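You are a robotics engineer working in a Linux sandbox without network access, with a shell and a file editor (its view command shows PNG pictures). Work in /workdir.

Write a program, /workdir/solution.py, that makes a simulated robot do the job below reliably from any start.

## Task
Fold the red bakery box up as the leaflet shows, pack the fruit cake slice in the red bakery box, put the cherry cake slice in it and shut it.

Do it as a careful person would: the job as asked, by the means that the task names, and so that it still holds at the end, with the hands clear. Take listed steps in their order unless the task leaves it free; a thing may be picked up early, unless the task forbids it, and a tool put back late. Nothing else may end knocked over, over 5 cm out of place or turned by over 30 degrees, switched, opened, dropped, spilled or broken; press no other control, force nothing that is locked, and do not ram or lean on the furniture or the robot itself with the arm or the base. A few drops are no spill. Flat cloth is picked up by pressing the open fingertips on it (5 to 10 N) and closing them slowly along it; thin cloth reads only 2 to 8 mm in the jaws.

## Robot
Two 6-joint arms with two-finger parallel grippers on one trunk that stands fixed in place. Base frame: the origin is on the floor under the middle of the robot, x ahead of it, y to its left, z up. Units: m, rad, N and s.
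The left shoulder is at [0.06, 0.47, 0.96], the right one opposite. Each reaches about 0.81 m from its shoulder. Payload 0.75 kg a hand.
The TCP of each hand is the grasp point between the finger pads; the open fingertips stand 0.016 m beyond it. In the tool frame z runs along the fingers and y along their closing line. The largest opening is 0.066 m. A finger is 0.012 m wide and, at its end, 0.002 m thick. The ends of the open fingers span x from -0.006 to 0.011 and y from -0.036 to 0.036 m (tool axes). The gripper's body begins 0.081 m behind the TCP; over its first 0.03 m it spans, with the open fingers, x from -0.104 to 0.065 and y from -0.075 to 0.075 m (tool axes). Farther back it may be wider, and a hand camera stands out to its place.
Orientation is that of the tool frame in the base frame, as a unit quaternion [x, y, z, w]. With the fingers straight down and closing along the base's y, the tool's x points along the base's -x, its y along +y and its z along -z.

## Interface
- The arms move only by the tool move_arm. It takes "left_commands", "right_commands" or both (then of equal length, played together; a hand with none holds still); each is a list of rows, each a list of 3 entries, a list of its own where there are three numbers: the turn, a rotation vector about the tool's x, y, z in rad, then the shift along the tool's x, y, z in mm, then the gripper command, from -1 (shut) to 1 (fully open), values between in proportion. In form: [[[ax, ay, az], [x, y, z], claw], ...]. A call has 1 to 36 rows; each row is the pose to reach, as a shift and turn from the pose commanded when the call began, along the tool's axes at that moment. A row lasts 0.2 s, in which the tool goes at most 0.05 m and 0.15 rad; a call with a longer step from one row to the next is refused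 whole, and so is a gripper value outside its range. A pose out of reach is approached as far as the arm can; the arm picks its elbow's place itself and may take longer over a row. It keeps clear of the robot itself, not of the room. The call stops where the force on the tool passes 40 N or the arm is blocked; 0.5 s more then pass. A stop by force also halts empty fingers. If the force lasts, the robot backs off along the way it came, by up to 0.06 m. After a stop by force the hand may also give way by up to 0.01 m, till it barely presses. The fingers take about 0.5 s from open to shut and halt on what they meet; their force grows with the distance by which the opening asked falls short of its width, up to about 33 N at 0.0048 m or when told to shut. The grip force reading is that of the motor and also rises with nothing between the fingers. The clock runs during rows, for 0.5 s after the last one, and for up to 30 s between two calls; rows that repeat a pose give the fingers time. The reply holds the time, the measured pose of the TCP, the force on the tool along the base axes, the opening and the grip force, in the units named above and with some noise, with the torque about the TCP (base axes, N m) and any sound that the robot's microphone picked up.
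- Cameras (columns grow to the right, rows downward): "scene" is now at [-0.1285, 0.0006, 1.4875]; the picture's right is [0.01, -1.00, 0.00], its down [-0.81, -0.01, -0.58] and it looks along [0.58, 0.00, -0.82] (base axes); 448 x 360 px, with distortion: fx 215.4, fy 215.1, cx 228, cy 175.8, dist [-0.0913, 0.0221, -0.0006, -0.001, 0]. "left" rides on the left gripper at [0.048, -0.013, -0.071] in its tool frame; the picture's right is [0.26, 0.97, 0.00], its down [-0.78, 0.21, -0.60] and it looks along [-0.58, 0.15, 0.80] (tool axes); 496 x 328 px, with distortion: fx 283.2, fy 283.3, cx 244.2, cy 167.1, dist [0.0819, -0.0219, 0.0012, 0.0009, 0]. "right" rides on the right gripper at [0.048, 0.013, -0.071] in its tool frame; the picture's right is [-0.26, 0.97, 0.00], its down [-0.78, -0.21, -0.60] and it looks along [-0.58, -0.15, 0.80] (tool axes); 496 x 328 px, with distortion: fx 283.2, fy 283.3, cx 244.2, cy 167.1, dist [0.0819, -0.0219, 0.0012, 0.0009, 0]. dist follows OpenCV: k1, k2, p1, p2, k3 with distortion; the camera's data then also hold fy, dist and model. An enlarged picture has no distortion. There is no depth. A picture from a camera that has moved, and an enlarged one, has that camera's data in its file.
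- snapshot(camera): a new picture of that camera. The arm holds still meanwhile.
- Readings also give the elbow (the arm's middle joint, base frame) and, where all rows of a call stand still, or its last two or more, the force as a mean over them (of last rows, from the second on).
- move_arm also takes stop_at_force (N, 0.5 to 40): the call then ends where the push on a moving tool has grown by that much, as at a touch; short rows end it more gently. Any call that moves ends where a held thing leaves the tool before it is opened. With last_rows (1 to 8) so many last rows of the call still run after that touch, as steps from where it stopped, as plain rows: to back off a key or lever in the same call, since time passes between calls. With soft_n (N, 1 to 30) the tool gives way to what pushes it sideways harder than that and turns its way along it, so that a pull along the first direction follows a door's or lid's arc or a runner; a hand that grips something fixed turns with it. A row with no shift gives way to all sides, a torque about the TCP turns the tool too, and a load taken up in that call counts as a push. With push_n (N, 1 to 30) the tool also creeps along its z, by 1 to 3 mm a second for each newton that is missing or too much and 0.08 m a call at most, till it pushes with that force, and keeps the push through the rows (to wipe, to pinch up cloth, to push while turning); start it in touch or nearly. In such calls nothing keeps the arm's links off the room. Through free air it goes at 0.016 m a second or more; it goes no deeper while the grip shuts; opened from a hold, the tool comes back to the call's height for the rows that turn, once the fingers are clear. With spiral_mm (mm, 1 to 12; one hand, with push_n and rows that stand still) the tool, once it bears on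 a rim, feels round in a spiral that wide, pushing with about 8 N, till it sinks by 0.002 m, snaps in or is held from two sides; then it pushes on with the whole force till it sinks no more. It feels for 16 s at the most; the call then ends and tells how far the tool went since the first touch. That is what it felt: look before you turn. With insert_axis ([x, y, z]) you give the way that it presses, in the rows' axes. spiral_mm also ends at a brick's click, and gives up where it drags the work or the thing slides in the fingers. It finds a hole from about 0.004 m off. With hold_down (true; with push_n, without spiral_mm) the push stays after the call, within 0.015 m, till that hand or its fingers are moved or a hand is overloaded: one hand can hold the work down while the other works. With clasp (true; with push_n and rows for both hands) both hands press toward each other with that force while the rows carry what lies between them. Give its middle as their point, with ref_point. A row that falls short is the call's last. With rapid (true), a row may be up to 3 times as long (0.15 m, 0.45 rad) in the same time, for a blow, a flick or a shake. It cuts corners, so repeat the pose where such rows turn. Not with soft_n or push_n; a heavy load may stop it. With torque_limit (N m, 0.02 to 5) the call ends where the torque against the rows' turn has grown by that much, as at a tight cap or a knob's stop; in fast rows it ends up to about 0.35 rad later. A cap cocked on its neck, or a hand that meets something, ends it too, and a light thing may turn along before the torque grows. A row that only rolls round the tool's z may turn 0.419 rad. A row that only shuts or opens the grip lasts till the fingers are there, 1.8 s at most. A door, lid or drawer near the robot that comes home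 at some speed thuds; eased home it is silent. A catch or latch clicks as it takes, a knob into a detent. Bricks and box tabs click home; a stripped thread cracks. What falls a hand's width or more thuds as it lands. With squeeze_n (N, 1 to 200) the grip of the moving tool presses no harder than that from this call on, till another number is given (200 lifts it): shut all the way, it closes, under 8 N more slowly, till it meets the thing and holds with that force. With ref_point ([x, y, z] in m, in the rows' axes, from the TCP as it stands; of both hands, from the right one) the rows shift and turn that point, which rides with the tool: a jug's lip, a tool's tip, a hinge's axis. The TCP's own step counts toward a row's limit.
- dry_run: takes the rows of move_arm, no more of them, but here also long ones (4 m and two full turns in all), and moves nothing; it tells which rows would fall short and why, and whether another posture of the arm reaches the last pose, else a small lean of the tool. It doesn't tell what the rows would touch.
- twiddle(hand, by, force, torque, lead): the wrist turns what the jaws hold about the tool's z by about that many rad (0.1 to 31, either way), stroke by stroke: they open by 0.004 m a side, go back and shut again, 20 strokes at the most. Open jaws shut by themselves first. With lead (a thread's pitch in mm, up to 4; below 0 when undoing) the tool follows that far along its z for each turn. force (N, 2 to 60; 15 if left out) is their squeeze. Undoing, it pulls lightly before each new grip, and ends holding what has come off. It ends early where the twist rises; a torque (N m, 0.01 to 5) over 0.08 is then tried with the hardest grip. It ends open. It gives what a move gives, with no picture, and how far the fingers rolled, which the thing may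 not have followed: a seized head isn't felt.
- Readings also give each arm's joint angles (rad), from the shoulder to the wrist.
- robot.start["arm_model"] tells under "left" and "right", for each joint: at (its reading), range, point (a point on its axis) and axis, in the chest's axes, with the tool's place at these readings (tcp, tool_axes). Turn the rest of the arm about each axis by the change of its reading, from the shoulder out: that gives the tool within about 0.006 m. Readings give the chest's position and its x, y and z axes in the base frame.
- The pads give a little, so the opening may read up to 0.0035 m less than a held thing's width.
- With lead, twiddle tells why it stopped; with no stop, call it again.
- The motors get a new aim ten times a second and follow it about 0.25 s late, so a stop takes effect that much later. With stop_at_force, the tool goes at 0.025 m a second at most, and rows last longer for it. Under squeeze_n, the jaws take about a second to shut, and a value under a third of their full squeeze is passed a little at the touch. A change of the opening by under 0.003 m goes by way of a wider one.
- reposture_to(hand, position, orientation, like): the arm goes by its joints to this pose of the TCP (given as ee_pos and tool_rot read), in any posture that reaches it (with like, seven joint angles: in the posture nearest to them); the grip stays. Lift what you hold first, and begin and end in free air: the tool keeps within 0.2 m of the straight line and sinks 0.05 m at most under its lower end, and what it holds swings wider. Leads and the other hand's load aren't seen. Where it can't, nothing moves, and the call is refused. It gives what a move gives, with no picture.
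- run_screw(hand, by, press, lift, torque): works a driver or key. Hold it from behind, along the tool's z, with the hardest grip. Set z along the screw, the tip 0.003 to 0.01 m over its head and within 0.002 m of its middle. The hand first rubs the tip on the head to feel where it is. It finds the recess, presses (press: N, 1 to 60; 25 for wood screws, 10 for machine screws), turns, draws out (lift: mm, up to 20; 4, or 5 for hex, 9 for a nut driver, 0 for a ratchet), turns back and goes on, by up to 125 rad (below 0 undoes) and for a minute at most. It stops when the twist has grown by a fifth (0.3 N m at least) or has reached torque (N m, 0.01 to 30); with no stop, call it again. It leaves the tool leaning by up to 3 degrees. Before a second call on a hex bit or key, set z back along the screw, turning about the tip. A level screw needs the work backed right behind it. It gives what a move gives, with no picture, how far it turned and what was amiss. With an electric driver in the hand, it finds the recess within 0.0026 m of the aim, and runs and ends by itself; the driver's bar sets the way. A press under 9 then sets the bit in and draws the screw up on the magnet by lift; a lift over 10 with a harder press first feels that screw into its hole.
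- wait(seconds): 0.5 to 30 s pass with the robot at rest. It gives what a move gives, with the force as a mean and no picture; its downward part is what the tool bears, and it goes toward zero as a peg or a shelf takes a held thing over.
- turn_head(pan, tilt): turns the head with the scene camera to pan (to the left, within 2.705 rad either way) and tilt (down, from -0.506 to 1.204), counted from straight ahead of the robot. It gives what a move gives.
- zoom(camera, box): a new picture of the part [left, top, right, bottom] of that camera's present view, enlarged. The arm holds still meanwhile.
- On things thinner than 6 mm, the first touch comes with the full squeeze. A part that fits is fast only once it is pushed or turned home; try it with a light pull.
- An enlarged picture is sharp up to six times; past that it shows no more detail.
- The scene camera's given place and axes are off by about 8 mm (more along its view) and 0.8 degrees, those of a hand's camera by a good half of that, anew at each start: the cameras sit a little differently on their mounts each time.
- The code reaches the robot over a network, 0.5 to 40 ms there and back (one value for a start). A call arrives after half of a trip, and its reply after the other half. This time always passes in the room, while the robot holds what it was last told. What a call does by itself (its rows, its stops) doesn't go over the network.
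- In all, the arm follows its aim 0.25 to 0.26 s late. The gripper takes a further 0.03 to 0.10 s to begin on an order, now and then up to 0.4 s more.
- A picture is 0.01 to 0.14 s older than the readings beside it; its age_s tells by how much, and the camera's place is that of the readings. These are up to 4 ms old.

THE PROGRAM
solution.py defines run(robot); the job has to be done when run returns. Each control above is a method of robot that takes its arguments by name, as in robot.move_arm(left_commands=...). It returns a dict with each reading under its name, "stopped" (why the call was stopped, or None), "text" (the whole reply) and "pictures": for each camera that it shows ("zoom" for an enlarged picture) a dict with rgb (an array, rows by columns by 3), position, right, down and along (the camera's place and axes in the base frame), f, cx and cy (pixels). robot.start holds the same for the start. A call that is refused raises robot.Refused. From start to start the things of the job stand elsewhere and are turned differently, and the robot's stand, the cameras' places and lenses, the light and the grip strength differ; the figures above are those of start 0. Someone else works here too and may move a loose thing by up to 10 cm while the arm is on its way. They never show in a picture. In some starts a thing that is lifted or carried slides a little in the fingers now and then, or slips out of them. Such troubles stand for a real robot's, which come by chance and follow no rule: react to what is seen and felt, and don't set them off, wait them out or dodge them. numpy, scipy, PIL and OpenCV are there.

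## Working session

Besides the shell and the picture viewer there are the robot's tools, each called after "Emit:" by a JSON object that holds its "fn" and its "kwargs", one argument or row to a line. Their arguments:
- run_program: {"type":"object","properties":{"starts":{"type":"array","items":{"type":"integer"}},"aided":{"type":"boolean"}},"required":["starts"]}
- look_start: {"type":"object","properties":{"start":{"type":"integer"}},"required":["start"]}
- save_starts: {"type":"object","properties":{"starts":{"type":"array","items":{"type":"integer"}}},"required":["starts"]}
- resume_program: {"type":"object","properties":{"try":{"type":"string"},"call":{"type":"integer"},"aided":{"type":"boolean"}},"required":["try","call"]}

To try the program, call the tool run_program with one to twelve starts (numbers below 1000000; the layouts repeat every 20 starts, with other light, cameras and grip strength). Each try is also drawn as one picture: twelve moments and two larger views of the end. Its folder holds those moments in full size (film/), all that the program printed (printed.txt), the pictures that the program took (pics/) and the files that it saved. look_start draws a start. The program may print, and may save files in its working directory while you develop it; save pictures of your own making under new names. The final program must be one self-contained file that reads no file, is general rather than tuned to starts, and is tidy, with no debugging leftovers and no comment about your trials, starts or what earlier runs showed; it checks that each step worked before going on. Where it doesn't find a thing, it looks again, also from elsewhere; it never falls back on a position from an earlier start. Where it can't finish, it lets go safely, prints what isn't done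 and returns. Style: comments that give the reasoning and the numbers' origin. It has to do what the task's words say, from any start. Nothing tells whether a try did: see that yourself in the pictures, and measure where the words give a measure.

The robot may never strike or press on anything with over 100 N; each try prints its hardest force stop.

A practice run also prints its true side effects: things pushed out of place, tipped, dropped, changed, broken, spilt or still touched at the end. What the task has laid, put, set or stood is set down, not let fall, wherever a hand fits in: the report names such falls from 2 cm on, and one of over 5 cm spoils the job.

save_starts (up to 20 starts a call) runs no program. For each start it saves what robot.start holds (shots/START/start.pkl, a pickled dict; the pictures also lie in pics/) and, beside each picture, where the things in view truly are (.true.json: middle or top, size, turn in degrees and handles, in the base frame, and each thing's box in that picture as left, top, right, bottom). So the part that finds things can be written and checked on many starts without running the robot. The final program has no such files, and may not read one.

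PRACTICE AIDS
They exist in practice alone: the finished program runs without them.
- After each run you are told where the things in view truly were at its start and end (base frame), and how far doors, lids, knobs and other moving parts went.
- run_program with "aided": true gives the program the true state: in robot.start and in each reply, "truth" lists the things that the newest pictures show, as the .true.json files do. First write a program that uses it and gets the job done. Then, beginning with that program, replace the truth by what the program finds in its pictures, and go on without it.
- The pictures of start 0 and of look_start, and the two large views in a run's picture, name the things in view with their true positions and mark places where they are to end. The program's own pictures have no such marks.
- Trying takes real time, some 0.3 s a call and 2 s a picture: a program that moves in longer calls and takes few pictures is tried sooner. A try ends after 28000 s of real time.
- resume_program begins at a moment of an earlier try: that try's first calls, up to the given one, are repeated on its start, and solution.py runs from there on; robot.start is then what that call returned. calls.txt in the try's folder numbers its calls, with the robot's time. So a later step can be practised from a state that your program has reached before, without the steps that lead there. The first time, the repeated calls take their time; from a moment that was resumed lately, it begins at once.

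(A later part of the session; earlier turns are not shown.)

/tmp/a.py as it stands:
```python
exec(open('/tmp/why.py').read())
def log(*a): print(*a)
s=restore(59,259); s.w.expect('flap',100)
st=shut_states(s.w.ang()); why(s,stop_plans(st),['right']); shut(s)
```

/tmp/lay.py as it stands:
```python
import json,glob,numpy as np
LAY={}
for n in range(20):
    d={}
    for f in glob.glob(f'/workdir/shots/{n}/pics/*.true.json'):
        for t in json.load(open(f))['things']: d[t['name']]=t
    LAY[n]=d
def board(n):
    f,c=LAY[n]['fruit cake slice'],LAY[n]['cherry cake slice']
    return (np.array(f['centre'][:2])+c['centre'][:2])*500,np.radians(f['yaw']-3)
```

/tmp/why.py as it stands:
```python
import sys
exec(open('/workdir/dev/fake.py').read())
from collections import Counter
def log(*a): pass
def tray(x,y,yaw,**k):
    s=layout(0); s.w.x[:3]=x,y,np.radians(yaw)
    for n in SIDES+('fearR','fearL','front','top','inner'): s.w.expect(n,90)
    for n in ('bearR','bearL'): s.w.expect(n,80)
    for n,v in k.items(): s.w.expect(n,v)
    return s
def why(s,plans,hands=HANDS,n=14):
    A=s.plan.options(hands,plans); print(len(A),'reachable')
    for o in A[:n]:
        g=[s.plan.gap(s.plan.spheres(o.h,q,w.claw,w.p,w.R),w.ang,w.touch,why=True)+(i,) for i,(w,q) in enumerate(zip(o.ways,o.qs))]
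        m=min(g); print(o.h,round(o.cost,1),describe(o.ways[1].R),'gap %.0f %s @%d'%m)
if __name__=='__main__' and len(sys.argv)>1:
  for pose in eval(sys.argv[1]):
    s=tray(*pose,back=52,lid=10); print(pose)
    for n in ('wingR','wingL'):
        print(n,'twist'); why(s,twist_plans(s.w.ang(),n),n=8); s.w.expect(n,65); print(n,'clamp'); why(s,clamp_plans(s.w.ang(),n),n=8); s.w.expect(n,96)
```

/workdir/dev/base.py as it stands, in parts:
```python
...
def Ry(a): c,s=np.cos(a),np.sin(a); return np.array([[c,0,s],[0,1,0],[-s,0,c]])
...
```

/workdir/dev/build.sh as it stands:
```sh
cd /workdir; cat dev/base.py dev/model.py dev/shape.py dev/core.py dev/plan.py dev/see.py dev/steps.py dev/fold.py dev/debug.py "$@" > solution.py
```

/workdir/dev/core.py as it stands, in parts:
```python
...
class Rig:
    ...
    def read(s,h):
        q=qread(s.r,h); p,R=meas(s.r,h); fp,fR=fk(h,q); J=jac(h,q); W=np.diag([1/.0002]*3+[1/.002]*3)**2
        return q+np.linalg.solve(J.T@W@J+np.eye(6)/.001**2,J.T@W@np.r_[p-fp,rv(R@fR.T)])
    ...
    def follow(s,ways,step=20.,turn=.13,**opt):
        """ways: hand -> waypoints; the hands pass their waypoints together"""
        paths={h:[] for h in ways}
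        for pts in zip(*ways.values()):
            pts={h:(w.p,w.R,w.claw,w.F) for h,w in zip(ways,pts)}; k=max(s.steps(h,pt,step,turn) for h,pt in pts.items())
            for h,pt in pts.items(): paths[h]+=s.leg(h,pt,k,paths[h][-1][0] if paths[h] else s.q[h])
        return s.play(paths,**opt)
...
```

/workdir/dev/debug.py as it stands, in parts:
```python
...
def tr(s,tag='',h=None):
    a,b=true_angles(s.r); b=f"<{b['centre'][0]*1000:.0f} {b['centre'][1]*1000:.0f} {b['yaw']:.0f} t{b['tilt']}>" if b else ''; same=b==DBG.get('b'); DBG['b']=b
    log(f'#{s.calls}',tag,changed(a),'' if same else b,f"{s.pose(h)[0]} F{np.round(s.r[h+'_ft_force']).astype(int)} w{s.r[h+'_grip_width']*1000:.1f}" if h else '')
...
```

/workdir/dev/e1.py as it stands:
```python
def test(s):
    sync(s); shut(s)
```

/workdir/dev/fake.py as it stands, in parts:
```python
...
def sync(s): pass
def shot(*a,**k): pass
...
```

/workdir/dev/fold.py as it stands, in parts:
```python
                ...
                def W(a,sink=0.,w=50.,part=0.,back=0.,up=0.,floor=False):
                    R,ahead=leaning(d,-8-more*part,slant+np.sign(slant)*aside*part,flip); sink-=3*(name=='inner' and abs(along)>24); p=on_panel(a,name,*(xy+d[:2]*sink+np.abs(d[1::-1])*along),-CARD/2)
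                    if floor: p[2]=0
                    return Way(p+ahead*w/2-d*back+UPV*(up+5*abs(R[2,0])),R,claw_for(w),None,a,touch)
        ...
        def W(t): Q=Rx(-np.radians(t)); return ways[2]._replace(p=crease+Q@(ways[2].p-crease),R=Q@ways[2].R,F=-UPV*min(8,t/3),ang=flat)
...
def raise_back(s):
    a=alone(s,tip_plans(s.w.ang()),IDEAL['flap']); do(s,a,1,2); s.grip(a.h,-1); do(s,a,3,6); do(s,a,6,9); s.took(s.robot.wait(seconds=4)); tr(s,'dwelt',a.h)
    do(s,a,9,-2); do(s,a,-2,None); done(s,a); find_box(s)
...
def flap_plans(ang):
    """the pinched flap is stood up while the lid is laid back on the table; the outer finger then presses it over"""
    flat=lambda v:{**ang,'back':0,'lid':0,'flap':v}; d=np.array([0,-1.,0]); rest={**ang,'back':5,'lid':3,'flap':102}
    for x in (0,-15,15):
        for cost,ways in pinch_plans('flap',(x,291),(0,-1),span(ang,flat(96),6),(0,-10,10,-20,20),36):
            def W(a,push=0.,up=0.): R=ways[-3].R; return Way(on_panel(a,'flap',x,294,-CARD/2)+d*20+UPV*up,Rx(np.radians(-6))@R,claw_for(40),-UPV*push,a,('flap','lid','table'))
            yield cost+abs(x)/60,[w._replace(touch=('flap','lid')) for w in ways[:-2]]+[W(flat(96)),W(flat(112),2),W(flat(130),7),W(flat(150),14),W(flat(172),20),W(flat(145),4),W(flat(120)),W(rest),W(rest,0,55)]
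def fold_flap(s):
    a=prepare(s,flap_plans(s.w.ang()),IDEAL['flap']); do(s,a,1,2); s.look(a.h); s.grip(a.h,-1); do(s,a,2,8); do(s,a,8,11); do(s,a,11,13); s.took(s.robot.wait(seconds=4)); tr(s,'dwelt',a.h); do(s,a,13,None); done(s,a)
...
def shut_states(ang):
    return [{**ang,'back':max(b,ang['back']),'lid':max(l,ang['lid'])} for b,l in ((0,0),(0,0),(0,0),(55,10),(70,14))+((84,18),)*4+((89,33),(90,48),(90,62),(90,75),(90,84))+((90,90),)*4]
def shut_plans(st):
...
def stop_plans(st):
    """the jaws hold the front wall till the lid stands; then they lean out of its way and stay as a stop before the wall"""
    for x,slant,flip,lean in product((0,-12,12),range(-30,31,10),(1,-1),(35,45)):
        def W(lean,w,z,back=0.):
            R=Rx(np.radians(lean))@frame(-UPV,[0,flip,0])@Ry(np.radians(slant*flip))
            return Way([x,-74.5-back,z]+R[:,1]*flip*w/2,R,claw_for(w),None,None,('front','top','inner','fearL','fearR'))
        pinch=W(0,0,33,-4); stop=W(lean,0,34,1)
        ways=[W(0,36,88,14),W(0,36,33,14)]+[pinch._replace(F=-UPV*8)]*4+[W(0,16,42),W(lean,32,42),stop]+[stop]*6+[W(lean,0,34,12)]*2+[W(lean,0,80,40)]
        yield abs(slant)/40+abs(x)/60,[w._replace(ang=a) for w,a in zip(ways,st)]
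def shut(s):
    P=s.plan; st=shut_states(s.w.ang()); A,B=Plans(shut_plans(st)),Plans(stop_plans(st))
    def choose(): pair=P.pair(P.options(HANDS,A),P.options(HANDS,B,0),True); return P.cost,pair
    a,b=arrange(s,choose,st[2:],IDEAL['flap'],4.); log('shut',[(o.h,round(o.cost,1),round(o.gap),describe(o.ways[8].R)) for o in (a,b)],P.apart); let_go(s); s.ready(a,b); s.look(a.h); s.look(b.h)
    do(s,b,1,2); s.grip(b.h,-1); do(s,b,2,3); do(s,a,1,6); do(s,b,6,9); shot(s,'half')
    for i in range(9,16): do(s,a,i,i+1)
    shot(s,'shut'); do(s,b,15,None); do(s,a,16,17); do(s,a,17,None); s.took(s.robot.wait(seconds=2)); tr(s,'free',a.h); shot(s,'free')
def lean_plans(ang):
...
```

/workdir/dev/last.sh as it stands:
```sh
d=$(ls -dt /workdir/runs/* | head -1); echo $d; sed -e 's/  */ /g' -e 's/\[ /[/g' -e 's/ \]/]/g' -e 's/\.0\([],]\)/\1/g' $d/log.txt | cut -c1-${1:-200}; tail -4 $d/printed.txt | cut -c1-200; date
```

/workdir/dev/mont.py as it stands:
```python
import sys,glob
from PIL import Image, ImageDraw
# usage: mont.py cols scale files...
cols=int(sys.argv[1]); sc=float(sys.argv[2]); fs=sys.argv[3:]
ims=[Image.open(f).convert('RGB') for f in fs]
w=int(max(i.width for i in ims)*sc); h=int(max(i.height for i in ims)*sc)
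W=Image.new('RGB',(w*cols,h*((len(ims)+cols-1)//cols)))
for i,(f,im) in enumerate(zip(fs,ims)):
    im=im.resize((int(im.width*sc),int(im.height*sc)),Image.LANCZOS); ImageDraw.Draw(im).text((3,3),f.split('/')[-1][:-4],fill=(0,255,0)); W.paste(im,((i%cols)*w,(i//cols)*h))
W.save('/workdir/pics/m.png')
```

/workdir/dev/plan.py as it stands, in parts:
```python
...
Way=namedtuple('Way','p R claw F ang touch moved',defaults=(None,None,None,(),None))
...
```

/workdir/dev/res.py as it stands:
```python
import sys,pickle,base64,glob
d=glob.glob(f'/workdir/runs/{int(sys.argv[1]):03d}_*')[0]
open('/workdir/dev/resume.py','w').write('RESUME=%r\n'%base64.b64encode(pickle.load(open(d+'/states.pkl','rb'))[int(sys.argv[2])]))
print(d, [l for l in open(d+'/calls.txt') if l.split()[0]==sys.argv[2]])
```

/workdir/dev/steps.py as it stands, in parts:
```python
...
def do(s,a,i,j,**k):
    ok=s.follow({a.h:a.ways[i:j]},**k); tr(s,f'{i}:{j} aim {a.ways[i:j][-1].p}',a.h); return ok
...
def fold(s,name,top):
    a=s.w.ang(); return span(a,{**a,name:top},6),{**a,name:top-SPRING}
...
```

```bash
cd /workdir; python - <<'EOF'
s=open('dev/fold.py').read()
s=s.replace("for x,slant,flip,lean in product((0,-12,12),range(-30,31,10),(1,-1),(35,45)):","for x,slant,flip,lean,keep in product((0,-12,12),range(-30,31,10),(1,-1),(28,36),(0,1)):")
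s=s.replace("@Ry(np.radians(slant*flip))\n            return Way([x,-74.5","@Ry(np.radians(slant*flip*(keep or not lean)))\n            return Way([x,-74.5")
open('dev/fold.py','w').write(s)
EOF
OMP_NUM_THREADS=1 python /tmp/a.py;  sh dev/build.sh dev/resume.py dev/e1.py
```

```text
37 reachable
right 0.8 (0, 20, 0) gap 13 lid @14
right 0.9 (0, 20, 0) gap 13 flap @6
right 1.0 (0, 20, 0) gap 11 wingL @6
right 1.1 (0, 20, 0) gap 11 wingL @6
right 1.2 (0, 30, 0) gap 13 lid @14
right 1.2 (0, 20, 180) gap 12 wingL @6
right 1.2 (0, 30, 0) gap 14 inner @1
right 1.2 (0, 20, 0) gap 13 lid @14
right 1.3 (0, 20, 0) gap 13 flap @6
right 1.4 (0, 30, 0) gap 13 lid @14
right 1.4 (0, 30, 0) gap 13 lid @14
right 1.4 (0, 30, 0) gap 14 top @1
right 1.4 (0, 30, 0) gap 14 inner @1
right 1.4 (0, 10, 0) gap 13 lid @14
shut [('left', np.float64(0.7), 18, (-105, 40, -75)), ('right', np.float64(1.1), 13, (90, 36, 90))] 27.03735168163839
```

Emit:
{"fn": "resume_program", "kwargs": {
  "try": "059_start0",
  "call": 259,
  "aided": true
}}

```text
start 0: the program ran to its end; ended at 465 s after 24 calls; force stops 0; side effects: sb box lid is still touched; picture: runs/061_start0/film.png
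truly, at the start (base frame, m): red bakery box middle [0.351, 0.151, 0.741], turned 32.0 degrees; fruit cake slice middle [0.536, -0.107, 0.76], turned -56.0 degrees; red bakery box inside top [0.35, 0.153, 0.743], turned 32.0 degrees; cherry cake slice middle [0.613, -0.061, 0.76], turned -63.0 degrees; red bakery box back wall middle [0.298, 0.236, 0.741], turned to -0.0 degrees (shut 90.0, open 0.0); red bakery box left side middle [0.264, 0.097, 0.741], turned to -0.0 degrees (shut 90.0, open 0.0); red bakery box left back ear middle [0.212, 0.182, 0.741], turned to 0.0 degrees (shut 90.0, open 0.0); red bakery box front wall middle [0.404, 0.067, 0.741], turned to -0.0 degrees (shut 90.0, open 0.0); red bakery box right side middle [0.438, 0.205, 0.741], turned to -0.0 degrees (shut 90.0, open 0.0); red bakery box right back ear middle [0.385, 0.29, 0.741], turned to 0.0 degrees (shut 90.0, open 0.0); red bakery box left front ear middle [0.317, 0.013, 0.741], turned to -0.0 degrees (shut 90.0, open 0.0); red bakery box wall top middle [0.419, 0.042, 0.741], turned to -0.0 degrees (shut 90.0, open 0.0); red bakery box lid middle [0.248, 0.316, 0.741], turned to 0.0 degrees (shut 90.0, open 0.0); red bakery box right front ear middle [0.49, 0.12, 0.741], turned to -0.0 degrees (shut 90.0, open 0.0); red bakery box inner wall middle [0.434, 0.018, 0.741], turned to 0.0 degrees (shut 90.0, open 0.0); red bakery box right lid wing middle [0.324, 0.367, 0.741], turned to 0.0 degrees (shut 90.0, open 0.0)
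truly, at the end (base frame, m): red bakery box middle [0.377, 0.08, 0.741], turned 3.0 degrees; fruit cake slice middle [0.536, -0.108, 0.76], turned -56.0 degrees; red bakery box inside top [0.377, 0.082, 0.743], turned 3.0 degrees; cherry cake slice middle [0.613, -0.062, 0.76], turned -63.0 degrees; red bakery box lid middle [0.376, 0.105, 0.833], turned to 61.0 degrees (shut 90.0, open 0.0); red bakery box wall top middle [0.38, 0.009, 0.792], turned to 91.5 degrees (shut 90.0, open 0.0); red bakery box lid flap middle [0.378, 0.041, 0.856], turned to 100.1 degrees (shut 90.0, open 0.0); red bakery box front wall middle [0.38, 0.006, 0.767], turned to 89.4 degrees (shut 90.0, open 0.0); red bakery box inner wall middle [0.38, 0.013, 0.767], turned to 87.7 degrees (shut 90.0, open 0.0); red bakery box left front ear middle [0.333, 0.007, 0.767], turned to 89.6 degrees (shut 90.0, open 0.0); red bakery box left lid wing middle [0.307, 0.088, 0.82], turned to 97.8 degrees (shut 90.0, open 0.0); red bakery box right side middle [0.453, 0.083, 0.767], turned to 89.8 degrees (shut 90.0, open 0.0); red bakery box back wall middle [0.373, 0.157, 0.767], turned to 82.3 degrees (shut 90.0, open 0.0); red bakery box left side middle [0.3, 0.076, 0.767], turned to 89.8 degrees (shut 90.0, open 0.0); red bakery box left back ear middle [0.326, 0.149, 0.767], turned to 89.1 degrees (shut 90.0, open 0.0); serving board middle [0.575, -0.085, 0.745], turned -59.0 degrees
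truly, parts that move: red bakery box back wall turns from 90 (shut) to 0 (open) degrees: -0 at the start, -0 to 90.5 on the way, 82.3 at the end; red bakery box left side turns from 90 (shut) to 0 (open) degrees: -0 at the start, -0 to 89.8 on the way, 89.8 at the end; red bakery box left back ear turns from 90 (shut) to 0 (open) degrees: 0 at the start, 0 to 90 on the way, 89.1 at the end; red bakery box front wall turns from 90 (shut) to 0 (open) degrees: -0 at the start, -0 to 90 on the way, 89.4 at the end; red bakery box right side turns from 90 (shut) to 0 (open) degrees: -0 at the start, -0 to 89.8 on the way, 89.8 at the end; red bakery box right back ear turns from 90 (shut) to 0 (open) degrees: 0 at the start, 0 to 90 on the way, 89.1 at the end; red bakery box left front ear turns from 90 (shut) to 0 (open) degrees: -0 at the start, -0 to 89.6 on the way, 89.6 at the end; red bakery box wall top turns from 90 (shut) to 0 (open) degrees: -0 at the start, -0 to 92.1 on the way, 91.5 at the end
```

```bash
cd /workdir; sh dev/last.sh; d=$(ls -dt runs/* | head -1); python dev/mont.py 3 1 $d/s_*.jpg
```

```text
/workdir/runs/061_start0
shut [('left', np.float64(0.7), 18, (-105, 40, -75)), ('right', np.float64(1.1), 13, (90, 36, 90))] 27.03735168163839
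#263 1:2 aim [0. -70.5 33.] sideR=89 sideL=89 bearR=85 bearL=84 front=90 top=74 inner=105 back=37 lid=8 wingR=97 wingL=98 flap=100 <379 109 3 t0> [0.7 -71.6 31.8] F[0 -2 4] w36.2
#265 2:3 aim [0. -70.5 33.] <379 108 3 t0> [0.8 -71.6 30.9] F[0 -5 9] w8.5
#266 1:6 aim [0. 59.2 168.6] bearR=89 bearL=89 back=84 lid=18 [-0.4 60.2 165.1] F[-10 7 0] w0.0
#267 6:9 aim [0. -75.5 34.] top=80 inner=101 back=82 <378 117 3 t7> [0.3 -67.4 47.] F[4 6 15] w11.2
#269 9:10 aim [0. 15.3 154.4] top=84 inner=97 back=90 lid=29 <379 117 3 t9> [0.6 17.5 150.7] F[-11 9 3] w0.0
#270 10:11 aim [0. -11.9 133.3] top=88 inner=92 lid=48 <380 118 3 t12> [1.3 -8.6 130.5] F[-10 10 3] w0.0
#271 11:12 aim [0. -29. 110.] top=90 inner=90 lid=65 <380 118 3 t14> [1. -26.3 107.2] F[-11 10 4] w0.0
#272 12:13 aim [0. -39.1 85.6] lid=79 [1. -37.7 84.6] F[-12 10 6] w0.0
#273 13:14 aim [0. -42.8 68.1] top=92 inner=88 back=89 lid=88 <381 118 3 t14> [0.7 -42.9 69.5] F[-9 9 8] w0.0
#274 14:15 aim [0. -43.8 56.2] <381 118 3 t13> [3.5 -47. 66.5] F[-10 9 14] w0.0
#275 15:16 aim [0. -43.8 56.2] lid=94 <380 118 3 t9> [-0. -41.6 54.5] F[9 -6 12] w0.0
!! stopped in row 5 (right hand): the held thing left the tool; the commanded pose is now the measured one
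#279 15:None aim [0. -114.5 80.] <373 83 2 t0> [-0.5 -110.9 79.1] F[-2 -1 -2] w0.0
#280 16:17 aim [0. -43.8 64.2] back=87 lid=87 <376 82 3 t0> [-0.1 -43.7 66.7] F[-3 1 -7] w0.0
#281 17:None aim [3.3 -31.4 116.5] back=82 lid=61 <377 80 3 t0> [3. -31.3 117.7] F[7 -7 -5] w0.0
#282 free [3. -30.6 118.5] F[6 -6 -7] w0.0
85 465.2 {'move_arm': [16, 67], 'snapshot': [2, 2], 'zoom': [3, 3], 'reposture_to': [2, 5], 'wait': [1, 6]}
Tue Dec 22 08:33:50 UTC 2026
```

View /workdir/pics/m.png

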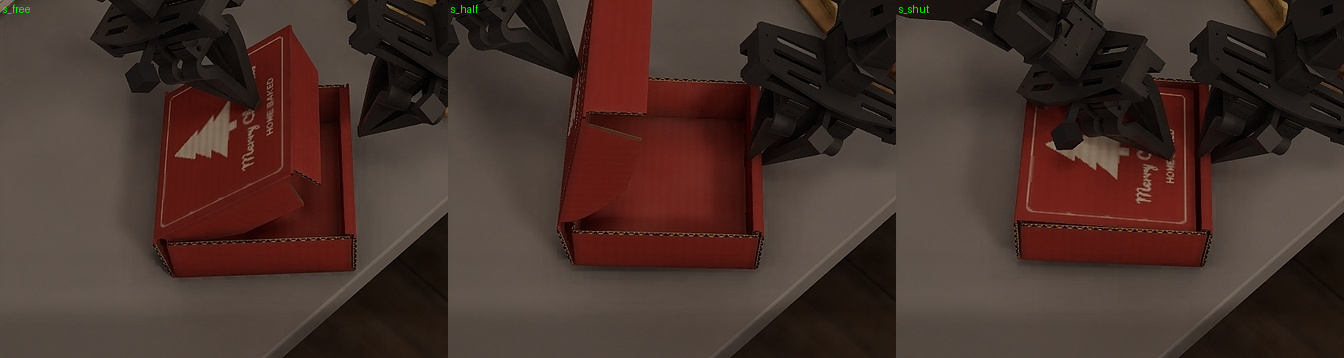

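```bash
cd /workdir; python - <<'EOF'
s=open('dev/fold.py').read()
s=s.replace("pinch=W(0,0,33,-4); stop=W(lean,0,34,1)","pinch=W(0,0,33,-4); stop=W(lean,19,38); out=stop._replace(p=stop.p-stop.R[:,2]*50)")
s=s.replace("[W(0,16,42),W(lean,32,42),stop]+[stop]*6+[W(lean,0,34,12)]*2+[W(lean,0,80,40)]","[W(0,19,33),W(lean/2,19,36)]+[stop]*4+[out]*6")
s=s.replace("""    for i in range(9,16): do(s,a,i,i+1)
    shot(s,'shut'); do(s,b,15,None); do(s,a,16,17)""","""    do(s,a,9,12); shot(s,'in'); do(s,b,12,13)
    for i in range(12,16): do(s,a,i,i+1)
    shot(s,'shut'); w=a.ways[15]; s.follow({a.h:[w._replace(p=w.p+[0,-6,0])]}); tr(s,'fwd',a.h); s.follow({a.h:[w._replace(p=w.p+[0,-6,-6])]}); tr(s,'down',a.h); do(s,a,16,17)""")
open('dev/fold.py','w').write(s)
EOF
OMP_NUM_THREADS=1 python /tmp/a.py | tail -3;  sh dev/build.sh dev/resume.py dev/e1.py
```

```text
right 1.4 (0, 10, 0) gap -1 flap @11
right 1.4 (0, 20, 180) gap -1 flap @11
shut [('left', np.float64(0.7), 18, (-105, 40, -75)), ('right', np.float64(3.2), 4, (90, 36, 90))] 38.417590460257095
```

Emit:
{"fn": "resume_program", "kwargs": {
  "try": "059_start0",
  "call": 259,
  "aided": true
}}

```text
start 0: the program ran to its end; ended at 468 s after 23 calls; force stops 0; side effects: sb box lid is still touched; picture: runs/062_start0/film.png
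truly, at the start (base frame, m): red bakery box middle [0.351, 0.151, 0.741], turned 32.0 degrees; fruit cake slice middle [0.536, -0.107, 0.76], turned -56.0 degrees; red bakery box inside top [0.35, 0.153, 0.743], turned 32.0 degrees; cherry cake slice middle [0.613, -0.061, 0.76], turned -63.0 degrees; red bakery box back wall middle [0.298, 0.236, 0.741], turned to -0.0 degrees (shut 90.0, open 0.0); red bakery box left side middle [0.264, 0.097, 0.741], turned to -0.0 degrees (shut 90.0, open 0.0); red bakery box left back ear middle [0.212, 0.182, 0.741], turned to 0.0 degrees (shut 90.0, open 0.0); red bakery box front wall middle [0.404, 0.067, 0.741], turned to -0.0 degrees (shut 90.0, open 0.0); red bakery box right side middle [0.438, 0.205, 0.741], turned to -0.0 degrees (shut 90.0, open 0.0); red bakery box right back ear middle [0.385, 0.29, 0.741], turned to 0.0 degrees (shut 90.0, open 0.0); red bakery box left front ear middle [0.317, 0.013, 0.741], turned to -0.0 degrees (shut 90.0, open 0.0); red bakery box wall top middle [0.419, 0.042, 0.741], turned to -0.0 degrees (shut 90.0, open 0.0); red bakery box lid middle [0.248, 0.316, 0.741], turned to 0.0 degrees (shut 90.0, open 0.0); red bakery box right front ear middle [0.49, 0.12, 0.741], turned to -0.0 degrees (shut 90.0, open 0.0); red bakery box inner wall middle [0.434, 0.018, 0.741], turned to 0.0 degrees (shut 90.0, open 0.0); red bakery box right lid wing middle [0.324, 0.367, 0.741], turned to 0.0 degrees (shut 90.0, open 0.0)
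truly, at the end (base frame, m): red bakery box middle [0.38, 0.097, 0.741], turned 2.0 degrees; fruit cake slice middle [0.536, -0.108, 0.76], turned -56.0 degrees; red bakery box inside top [0.38, 0.099, 0.743], turned 2.0 degrees; cherry cake slice middle [0.613, -0.062, 0.76], turned -63.0 degrees; red bakery box lid flap middle [0.381, 0.051, 0.844], turned to 100.2 degrees (shut 90.0, open 0.0); red bakery box lid middle [0.379, 0.118, 0.828], turned to 65.2 degrees (shut 90.0, open 0.0); red bakery box wall top middle [0.382, 0.026, 0.793], turned to 74.5 degrees (shut 90.0, open 0.0); red bakery box front wall middle [0.382, 0.023, 0.767], turned to 89.7 degrees (shut 90.0, open 0.0); red bakery box inner wall middle [0.382, 0.03, 0.769], turned to 104.4 degrees (shut 90.0, open 0.0); red bakery box left front ear middle [0.335, 0.025, 0.767], turned to 89.6 degrees (shut 90.0, open 0.0); red bakery box left lid wing middle [0.31, 0.103, 0.813], turned to 97.8 degrees (shut 90.0, open 0.0); red bakery box right side middle [0.456, 0.1, 0.767], turned to 89.6 degrees (shut 90.0, open 0.0); red bakery box left side middle [0.303, 0.095, 0.767], turned to 89.6 degrees (shut 90.0, open 0.0); red bakery box back wall middle [0.377, 0.174, 0.767], turned to 83.6 degrees (shut 90.0, open 0.0); red bakery box left back ear middle [0.329, 0.167, 0.767], turned to 89.2 degrees (shut 90.0, open 0.0); serving board middle [0.575, -0.085, 0.745], turned -59.0 degrees
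truly, parts that move: red bakery box back wall turns from 90 (shut) to 0 (open) degrees: -0 at the start, -0 to 90.5 on the way, 83.6 at the end; red bakery box left side turns from 90 (shut) to 0 (open) degrees: -0 at the start, -0 to 89.6 on the way, 89.6 at the end; red bakery box left back ear turns from 90 (shut) to 0 (open) degrees: 0 at the start, 0 to 90 on the way, 89.2 at the end; red bakery box front wall turns from 90 (shut) to 0 (open) degrees: -0 at the start, -0 to 90 on the way, 89.7 at the end; red bakery box right side turns from 90 (shut) to 0 (open) degrees: -0 at the start, -0 to 89.6 on the way, 89.6 at the end; red bakery box right back ear turns from 90 (shut) to 0 (open) degrees: 0 at the start, 0 to 90.1 on the way, 89.2 at the end; red bakery box left front ear turns from 90 (shut) to 0 (open) degrees: -0 at the start, -0 to 89.6 on the way, 89.6 at the end; red bakery box wall top turns from 90 (shut) to 0 (open) degrees: -0 at the start, -0 to 74.5 on the way, 74.5 at the end
```

```bash
cd /workdir; sh dev/last.sh; d=$(ls -dt runs/* | head -1); python dev/mont.py 4 1 $d/s_*.jpg
```

```text
/workdir/runs/062_start0
shut [('left', np.float64(0.7), 18, (-105, 40, -75)), ('right', np.float64(3.2), 5, (90, 36, 90))] 38.417590460257095
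#263 1:2 aim [0. -70.5 33.] sideR=89 sideL=89 bearR=85 bearL=84 front=90 top=74 inner=105 back=37 lid=8 wingR=97 wingL=98 flap=100 <379 109 3 t0> [0.9 -71.3 32.4] F[2 2 4] w36.2
#265 2:3 aim [0. -70.5 33.] <378 108 3 t0> [0.4 -71.9 30.7] F[-4 -8 10] w8.6
#266 1:6 aim [0. 59.2 168.6] bearR=89 bearL=89 back=84 lid=18 [-0.4 60.4 165.1] F[-11 8 1] w0.0
#267 6:9 aim [0. -66.8 43.6] <379 111 3 t1> [0.6 -66.7 42.4] F[12 15 -7] w18.7
#269 9:12 aim [0. -29. 110.] fearL=90 back=90 lid=63 flap=102 <379 112 4 t4> [0.2 -26.9 108.2] F[-9 10 4] w0.0
#271 12:13 aim [0. -96.2 84.] flap=100 <380 105 3 t0> [1.1 -95.1 84.1] F[11 13 -6] w18.5
#272 12:13 aim [0. -39.1 85.6] lid=74 <379 103 3 t0> [-1.4 -38.6 84.6] F[-10 10 5] w0.0
#273 13:14 aim [0. -42.8 68.1] lid=84 <379 102 3 t0> [-1.7 -43. 67.7] F[-10 10 5] w0.0
#274 14:15 aim [0. -43.8 56.2] lid=90 [-1.6 -43.8 56.1] F[-6 8 8] w0.0
#275 15:16 aim [0. -43.8 56.2] lid=93 <378 104 2 t0> [-2.5 -41.4 50.2] F[1 -1 9] w0.0
#277 fwd flap=102 <380 101 2 t0> [-1. -45.3 50.1] F[-12 11 9] w0.0
#278 down flap=105 <380 99 2 t0> [-0.5 -47. 49.6] F[-10 11 15] w0.0
#279 16:17 aim [0. -43.8 64.2] back=89 lid=88 flap=100 <379 99 2 t0> [-1.8 -44.5 62.5] F[10 -9 -8] w0.0
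#280 17:None aim [3.3 -31.4 116.5] back=84 lid=66 <380 97 2 t0> [2.2 -28.9 113.7] F[7 -6 -5] w0.0
#281 free [2.7 -28.8 115.4] F[8 -6 -5] w0.0
62 467.8 {'move_arm': [16, 47], 'snapshot': [2, 2], 'zoom': [4, 4], 'wait': [1, 3]}
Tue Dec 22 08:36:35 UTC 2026
```

```bash
cd /workdir; python - <<'EOF'
s=open('dev/fold.py').read()
s=s.replace("W(flat(130),7),W(flat(150),14),W(flat(172),20),W(flat(145),4),W(flat(120)),W(rest)","W(flat(126),6),W(flat(140),10),W(flat(152),14),W(flat(130),4),W(flat(110)),W(rest)").replace("'lid':3,'flap':102}","'lid':3,'flap':88}")
s=s.replace("((89,33),(90,48),(90,62),(90,75),(90,84))","((89,33),(90,48),(90,62),(90,78),(90,85))")
s=s.replace("+[stop]*4+[out]*6","+[stop._replace(touch=stop.touch+('flap','lid'))]*5+[out]*5")
s=s.replace("do(s,a,9,12); shot(s,'in'); do(s,b,12,13)\n    for i in range(12,16)","do(s,a,9,12); do(s,a,12,13); shot(s,'in'); do(s,b,13,14)\n    for i in range(13,16)")
s=s.replace("s.follow({a.h:[w._replace(p=w.p+[0,-6,-6])]}); tr(s,'down',a.h); ","")
open('dev/fold.py','w').write(s)
EOF
sed -i "s/s.w.expect('flap',100)/s.w.expect('flap',88)/" /tmp/a.py; OMP_NUM_THREADS=1 python /tmp/a.py | tail -3; python dev/res.py 57 235; cat > dev/e1.py <<'EOF'
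def test(s):
    sync(s); fold_flap(s); raise_back(s); sync(s); shut(s)
EOF
sh dev/build.sh dev/resume.py dev/e1.py; ls -d runs/057*
```

```text
right 1.4 (0, 10, 0) gap 6 flap @9
right 1.4 (0, 20, 180) gap 6 flap @9
shut [('left', np.float64(0.7), 18, (-105, 40, -75)), ('right', np.float64(0.8), 14, (90, 36, 90))] 20.552108922332035
/workdir/runs/057_start0 ['235 393.3 s zoom\n']
runs/057_start0
```

Emit:
{"fn": "resume_program", "kwargs": {
  "try": "057_start0",
  "call": 235,
  "aided": true
}}

```text
start 0: the program ran to its end; ended at 464 s after 45 calls; force stops 0; side effects: sb box lid is still touched; picture: runs/063_start0/film.png
truly, at the start (base frame, m): red bakery box middle [0.351, 0.151, 0.741], turned 32.0 degrees; fruit cake slice middle [0.536, -0.107, 0.76], turned -56.0 degrees; red bakery box inside top [0.35, 0.153, 0.743], turned 32.0 degrees; cherry cake slice middle [0.613, -0.061, 0.76], turned -63.0 degrees; red bakery box back wall middle [0.298, 0.236, 0.741], turned to -0.0 degrees (shut 90.0, open 0.0); red bakery box left side middle [0.264, 0.097, 0.741], turned to -0.0 degrees (shut 90.0, open 0.0); red bakery box left back ear middle [0.212, 0.182, 0.741], turned to 0.0 degrees (shut 90.0, open 0.0); red bakery box front wall middle [0.404, 0.067, 0.741], turned to -0.0 degrees (shut 90.0, open 0.0); red bakery box right side middle [0.438, 0.205, 0.741], turned to -0.0 degrees (shut 90.0, open 0.0); red bakery box right back ear middle [0.385, 0.29, 0.741], turned to 0.0 degrees (shut 90.0, open 0.0); red bakery box left front ear middle [0.317, 0.013, 0.741], turned to -0.0 degrees (shut 90.0, open 0.0); red bakery box wall top middle [0.419, 0.042, 0.741], turned to -0.0 degrees (shut 90.0, open 0.0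); red bakery box lid middle [0.248, 0.316, 0.741], turned to 0.0 degrees (shut 90.0, open 0.0); red bakery box right front ear middle [0.49, 0.12, 0.741], turned to -0.0 degrees (shut 90.0, open 0.0); red bakery box inner wall middle [0.434, 0.018, 0.741], turned to 0.0 degrees (shut 90.0, open 0.0); red bakery box right lid wing middle [0.324, 0.367, 0.741], turned to 0.0 degrees (shut 90.0, open 0.0)
truly, at the end (base frame, m): red bakery box middle [0.38, 0.099, 0.741], turned 5.0 degrees; fruit cake slice middle [0.536, -0.108, 0.76], turned -56.0 degrees; red bakery box inside top [0.379, 0.1, 0.743], turned 5.0 degrees; cherry cake slice middle [0.613, -0.062, 0.76], turned -63.0 degrees; red bakery box lid flap middle [0.383, 0.049, 0.843], turned to 92.4 degrees (shut 90.0, open 0.0); red bakery box wall top middle [0.385, 0.028, 0.793], turned to 76.1 degrees (shut 90.0, open 0.0); red bakery box lid middle [0.378, 0.118, 0.827], turned to 66.1 degrees (shut 90.0, open 0.0); red bakery box front wall middle [0.385, 0.024, 0.767], turned to 89.6 degrees (shut 90.0, open 0.0); red bakery box inner wall middle [0.385, 0.032, 0.769], turned to 102.8 degrees (shut 90.0, open 0.0); red bakery box left front ear middle [0.338, 0.024, 0.767], turned to 89.6 degrees (shut 90.0, open 0.0); red bakery box left lid wing middle [0.31, 0.1, 0.812], turned to 97.8 degrees (shut 90.0, open 0.0); red bakery box right side middle [0.456, 0.105, 0.767], turned to 89.5 degrees (shut 90.0, open 0.0); red bakery box left side middle [0.303, 0.092, 0.767], turned to 89.5 degrees (shut 90.0, open 0.0); red bakery box back wall middle [0.374, 0.175, 0.767], turned to 83.8 degrees (shut 90.0, open 0.0); red bakery box left back ear middle [0.326, 0.166, 0.767], turned to 89.2 degrees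 (shut 90.0, open 0.0); serving board middle [0.575, -0.085, 0.745], turned -59.0 degrees
truly, parts that move: red bakery box back wall turns from 90 (shut) to 0 (open) degrees: -0 at the start, -0.1 to 91.2 on the way, 83.8 at the end; red bakery box left side turns from 90 (shut) to 0 (open) degrees: -0 at the start, -0 to 89.5 on the way, 89.5 at the end; red bakery box left back ear turns from 90 (shut) to 0 (open) degrees: 0 at the start, 0 to 108.1 on the way, 89.2 at the end; red bakery box front wall turns from 90 (shut) to 0 (open) degrees: -0 at the start, -0 to 90.5 on the way, 89.6 at the end; red bakery box right side turns from 90 (shut) to 0 (open) degrees: -0 at the start, -0 to 89.5 on the way, 89.5 at the end; red bakery box right back ear turns from 90 (shut) to 0 (open) degrees: 0 at the start, 0 to 108 on the way, 89.2 at the end; red bakery box left front ear turns from 90 (shut) to 0 (open) degrees: -0 at the start, -0 to 89.6 on the way, 89.6 at the end; red bakery box wall top turns from 90 (shut) to 0 (open) degrees: -0 at the start, -0 to 78.6 on the way, 76.1 at the end
```

```bash
cd /workdir; sh dev/last.sh; d=$(ls -dt runs/* | head -1); python dev/mont.py 4 1 $d/s_*.jpg
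```

```text
/workdir/runs/063_start0
do [('left', 0.3, 35, (-90, 27, -90), [0, 187, 184]), ('right', -0.6, 25, (0, 30, 180), [0, -71, 29])] -0.4
#238 1:2 aim [0. 187.2 184.4] sideR=89 sideL=89 fearR=90 bearR=86 bearL=85 front=90 top=77 inner=103 lid=18 wingR=97 wingL=98 <382 107 2 t0> [-0.6 187.3 182.2] F[2 0 6] w35.7
#241 2:8 aim [0. 260.3 29.1] bearR=84 bearL=80 lid=1 flap=94 [-1.3 260.6 28.3] F[-11 4 5] w1.8
#242 8:11 aim [0. 226.3 27.3] flap=121 [-2.4 232. 22.5] F[-11 9 6] w40.7
#243 11:13 aim [0. 216.7 17.3] flap=158 [-2.8 221.5 11.3] F[-8 8 7] w40.1
#244 dwelt flap=160 [-2.4 220.2 11.1] F[-6 6 6] w40.1
#245 13:None aim [0. 239.9 111.] lid=4 flap=92 [0.6 239.9 108.6] F[-2 0 -10] w40.0
alone left 0.9 35 (0, 0, 0) [0. -71. 29.]
#250 1:2 aim [0. -70.6 29.] back=3 <381 107 2 t0> [-2. -67.3 24.2] F[-1 2 6] w36.1
#252 3:6 aim [0. -1.2 128.] back=28 lid=13 <376 146 2 t41> [-3.5 -0.4 123.6] F[10 -9 -2] w9.1
#253 6:9 aim [0. 118.9 141.7] bearR=95 bearL=94 back=91 lid=9 <373 203 1 t91> [-1.4 119.2 145.8] F[-8 0 25] w9.0
#254 dwelt bearR=108 bearL=108 [-1.1 119.4 145.5] F[-9 0 22] w9.1
#255 9:-2 aim [0. -70.6 29.] bearR=85 bearL=84 top=74 inner=106 back=38 <379 108 4 t1> [-0.4 -70.1 26.8] F[15 -19 -6] w8.5
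#256 -2:None aim [0. -70.6 84.] inner=104 <378 108 4 t0> [-0.4 -69.7 81.9] F[-1 2 -7] w36.3
box off [-2.3 0.2 0.] 0.96 0.03
shut [('left', np.float64(0.7), 18, (-105, 40, -75)), ('right', np.float64(0.8), 14, (90, 36, 90))] 20.552108922332035
#262 1:2 aim [0. -70.5 33.] [0.3 -71.6 32.] F[0 1 4] w35.9
#264 2:3 aim [0. -70.5 33.] <378 107 4 t0> [-0.3 -71.9 30.6] F[-5 -14 7] w8.4
#265 1:6 aim [0. 59.2 168.6] bearR=89 bearL=89 back=84 lid=19 [-0. 59.1 165.] F[-12 6 1] w0.0
#266 6:9 aim [0. -66.8 43.6] <379 109 5 t0> [0.8 -67.4 43.1] F[12 15 -8] w19.4
#268 9:12 aim [0. -29. 110.] fearL=90 back=90 lid=62 flap=101 <379 110 5 t3> [1.1 -26.4 108.3] F[-10 9 4] w0.0
#269 12:13 aim [0. -40.7 79.9] top=76 inner=103 lid=77 flap=110 <381 104 5 t0> [1.8 -38.4 79.7] F[-8 9 5] w0.0
#271 13:14 aim [0. -96.2 84.] flap=98 <380 103 5 t0> [-0.7 -96.4 84.6] F[9 13 -7] w19.4
#272 13:14 aim [0. -43.1 66.1] lid=85 flap=94 [0.3 -41.6 64.5] F[-9 9 6] w0.0
#273 14:15 aim [0. -43.8 56.2] lid=90 flap=92 <380 102 5 t0> [0.6 -43.7 55.9] F[-6 7 7] w0.0
#274 15:16 aim [0. -43.8 56.2] lid=92 <379 103 5 t0> [-0.2 -42.3 50.8] F[12 -7 10] w0.0
#276 fwd <380 100 5 t0> [0.5 -45.2 50.9] F[-12 12 11] w0.0
#277 16:17 aim [0. -43.8 64.2] lid=88 <379 101 5 t0> [-0.6 -43.2 62.2] F[12 -10 -8] w0.0
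#278 17:None aim [3.3 -31.4 116.5] back=84 lid=67 <379 99 5 t0> [3.1 -30.9 113.3] F[7 -6 -7] w0.0
#279 free <380 99 5 t0> [3.2 -30.6 114.8] F[9 -8 -5] w0.0
77 464.4 {'move_arm': [30, 57], 'snapshot': [7, 7], 'wait': [3, 10], 'zoom': [5, 5]}
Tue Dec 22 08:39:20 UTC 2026
```

```bash
cd /workdir; python - <<'EOF'
import json,glob,pickle
exec(open('/tmp/lay.py').read())
names=set()
for n in LAY: names|=set(LAY[n])
print(sorted(names))
for k in ('red bakery box','red bakery box lid','red bakery box lid flap','red bakery box inside','red bakery box right lid wing'):
    for n in LAY:
        if k in LAY[n]: print(LAY[n][k]); break
EOF
ls pics | head -50; grep -l -i leaflet runs/00*/solution.py | head; ls runs/003*/ runs/003*/pics | head -40
```

```text
['carousel vane', 'cherry cake slice', 'fruit cake slice', 'red bakery box', 'red bakery box back wall', 'red bakery box front wall', 'red bakery box inner wall', 'red bakery box inside', 'red bakery box leaflet', 'red bakery box left back ear', 'red bakery box left front ear', 'red bakery box left lid wing', 'red bakery box left side', 'red bakery box lid', 'red bakery box lid flap', 'red bakery box right back ear', 'red bakery box right front ear', 'red bakery box right lid wing', 'red bakery box right side', 'red bakery box wall top', 'serving board', 'vane rest']
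{'name': 'red bakery box', 'centre': [0.351, 0.151, 0.741], 'size': [0.153, 0.148, 0.003], 'yaw': 32.0, 'tilt': 0, 'foot_top_z': [0.74, 0.743], 'box': [135, -2, 300, 114]}
{'name': 'red bakery box lid', 'centre': [0.248, 0.316, 0.741], 'moves': 'turns', 'axis': [0.85, 0.53, 0.0], 'pivot': [0.285, 0.258, 0.741], 'now': 0.0, 'shut_open': [90.0, 0.0], 'box': [329, -6, 467, 58]}
{'name': 'red bakery box lid flap', 'centre': [0.495, 0.254, 0.741], 'handles': [[0.495, 0.268, 0.741]], 'moves': 'turns', 'axis': [1.0, 0.04, 0.0], 'pivot': [0.496, 0.233, 0.741], 'now': 0.0, 'shut_open': [90.0, 0.0]}
{'name': 'red bakery box inside', 'top': [0.35, 0.153, 0.743], 'size': [0.126, 0.111], 'yaw': 32.0}
{'name': 'red bakery box right lid wing', 'centre': [0.324, 0.367, 0.741], 'handles': [[0.331, 0.386, 0.741]], 'moves': 'turns', 'axis': [0.53, -0.85, 0.0], 'pivot': [0.31, 0.355, 0.741], 'now': 0.0, 'shut_open': [90.0, 0.0], 'box': [343, 14, 458, 76]}
leaf.png
leaf2.png
m.png
m0.png
m1.png
runs/003_start10/:
calls.txt
film
film.png
pics
printed.txt
solution.py

runs/003_start10/pics:
000_left.json
000_left.png
000_right.json
000_right.png
000_scene.json
000_scene.png
001_zoom.json
001_zoom.png
002_zoom.json
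002_zoom.png
003_zoom.json
003_zoom.png
004_zoom.json
004_zoom.png
005_zoom.json
005_zoom.png
006_zoom.json
006_zoom.png
007_zoom.json
007_zoom.png
```

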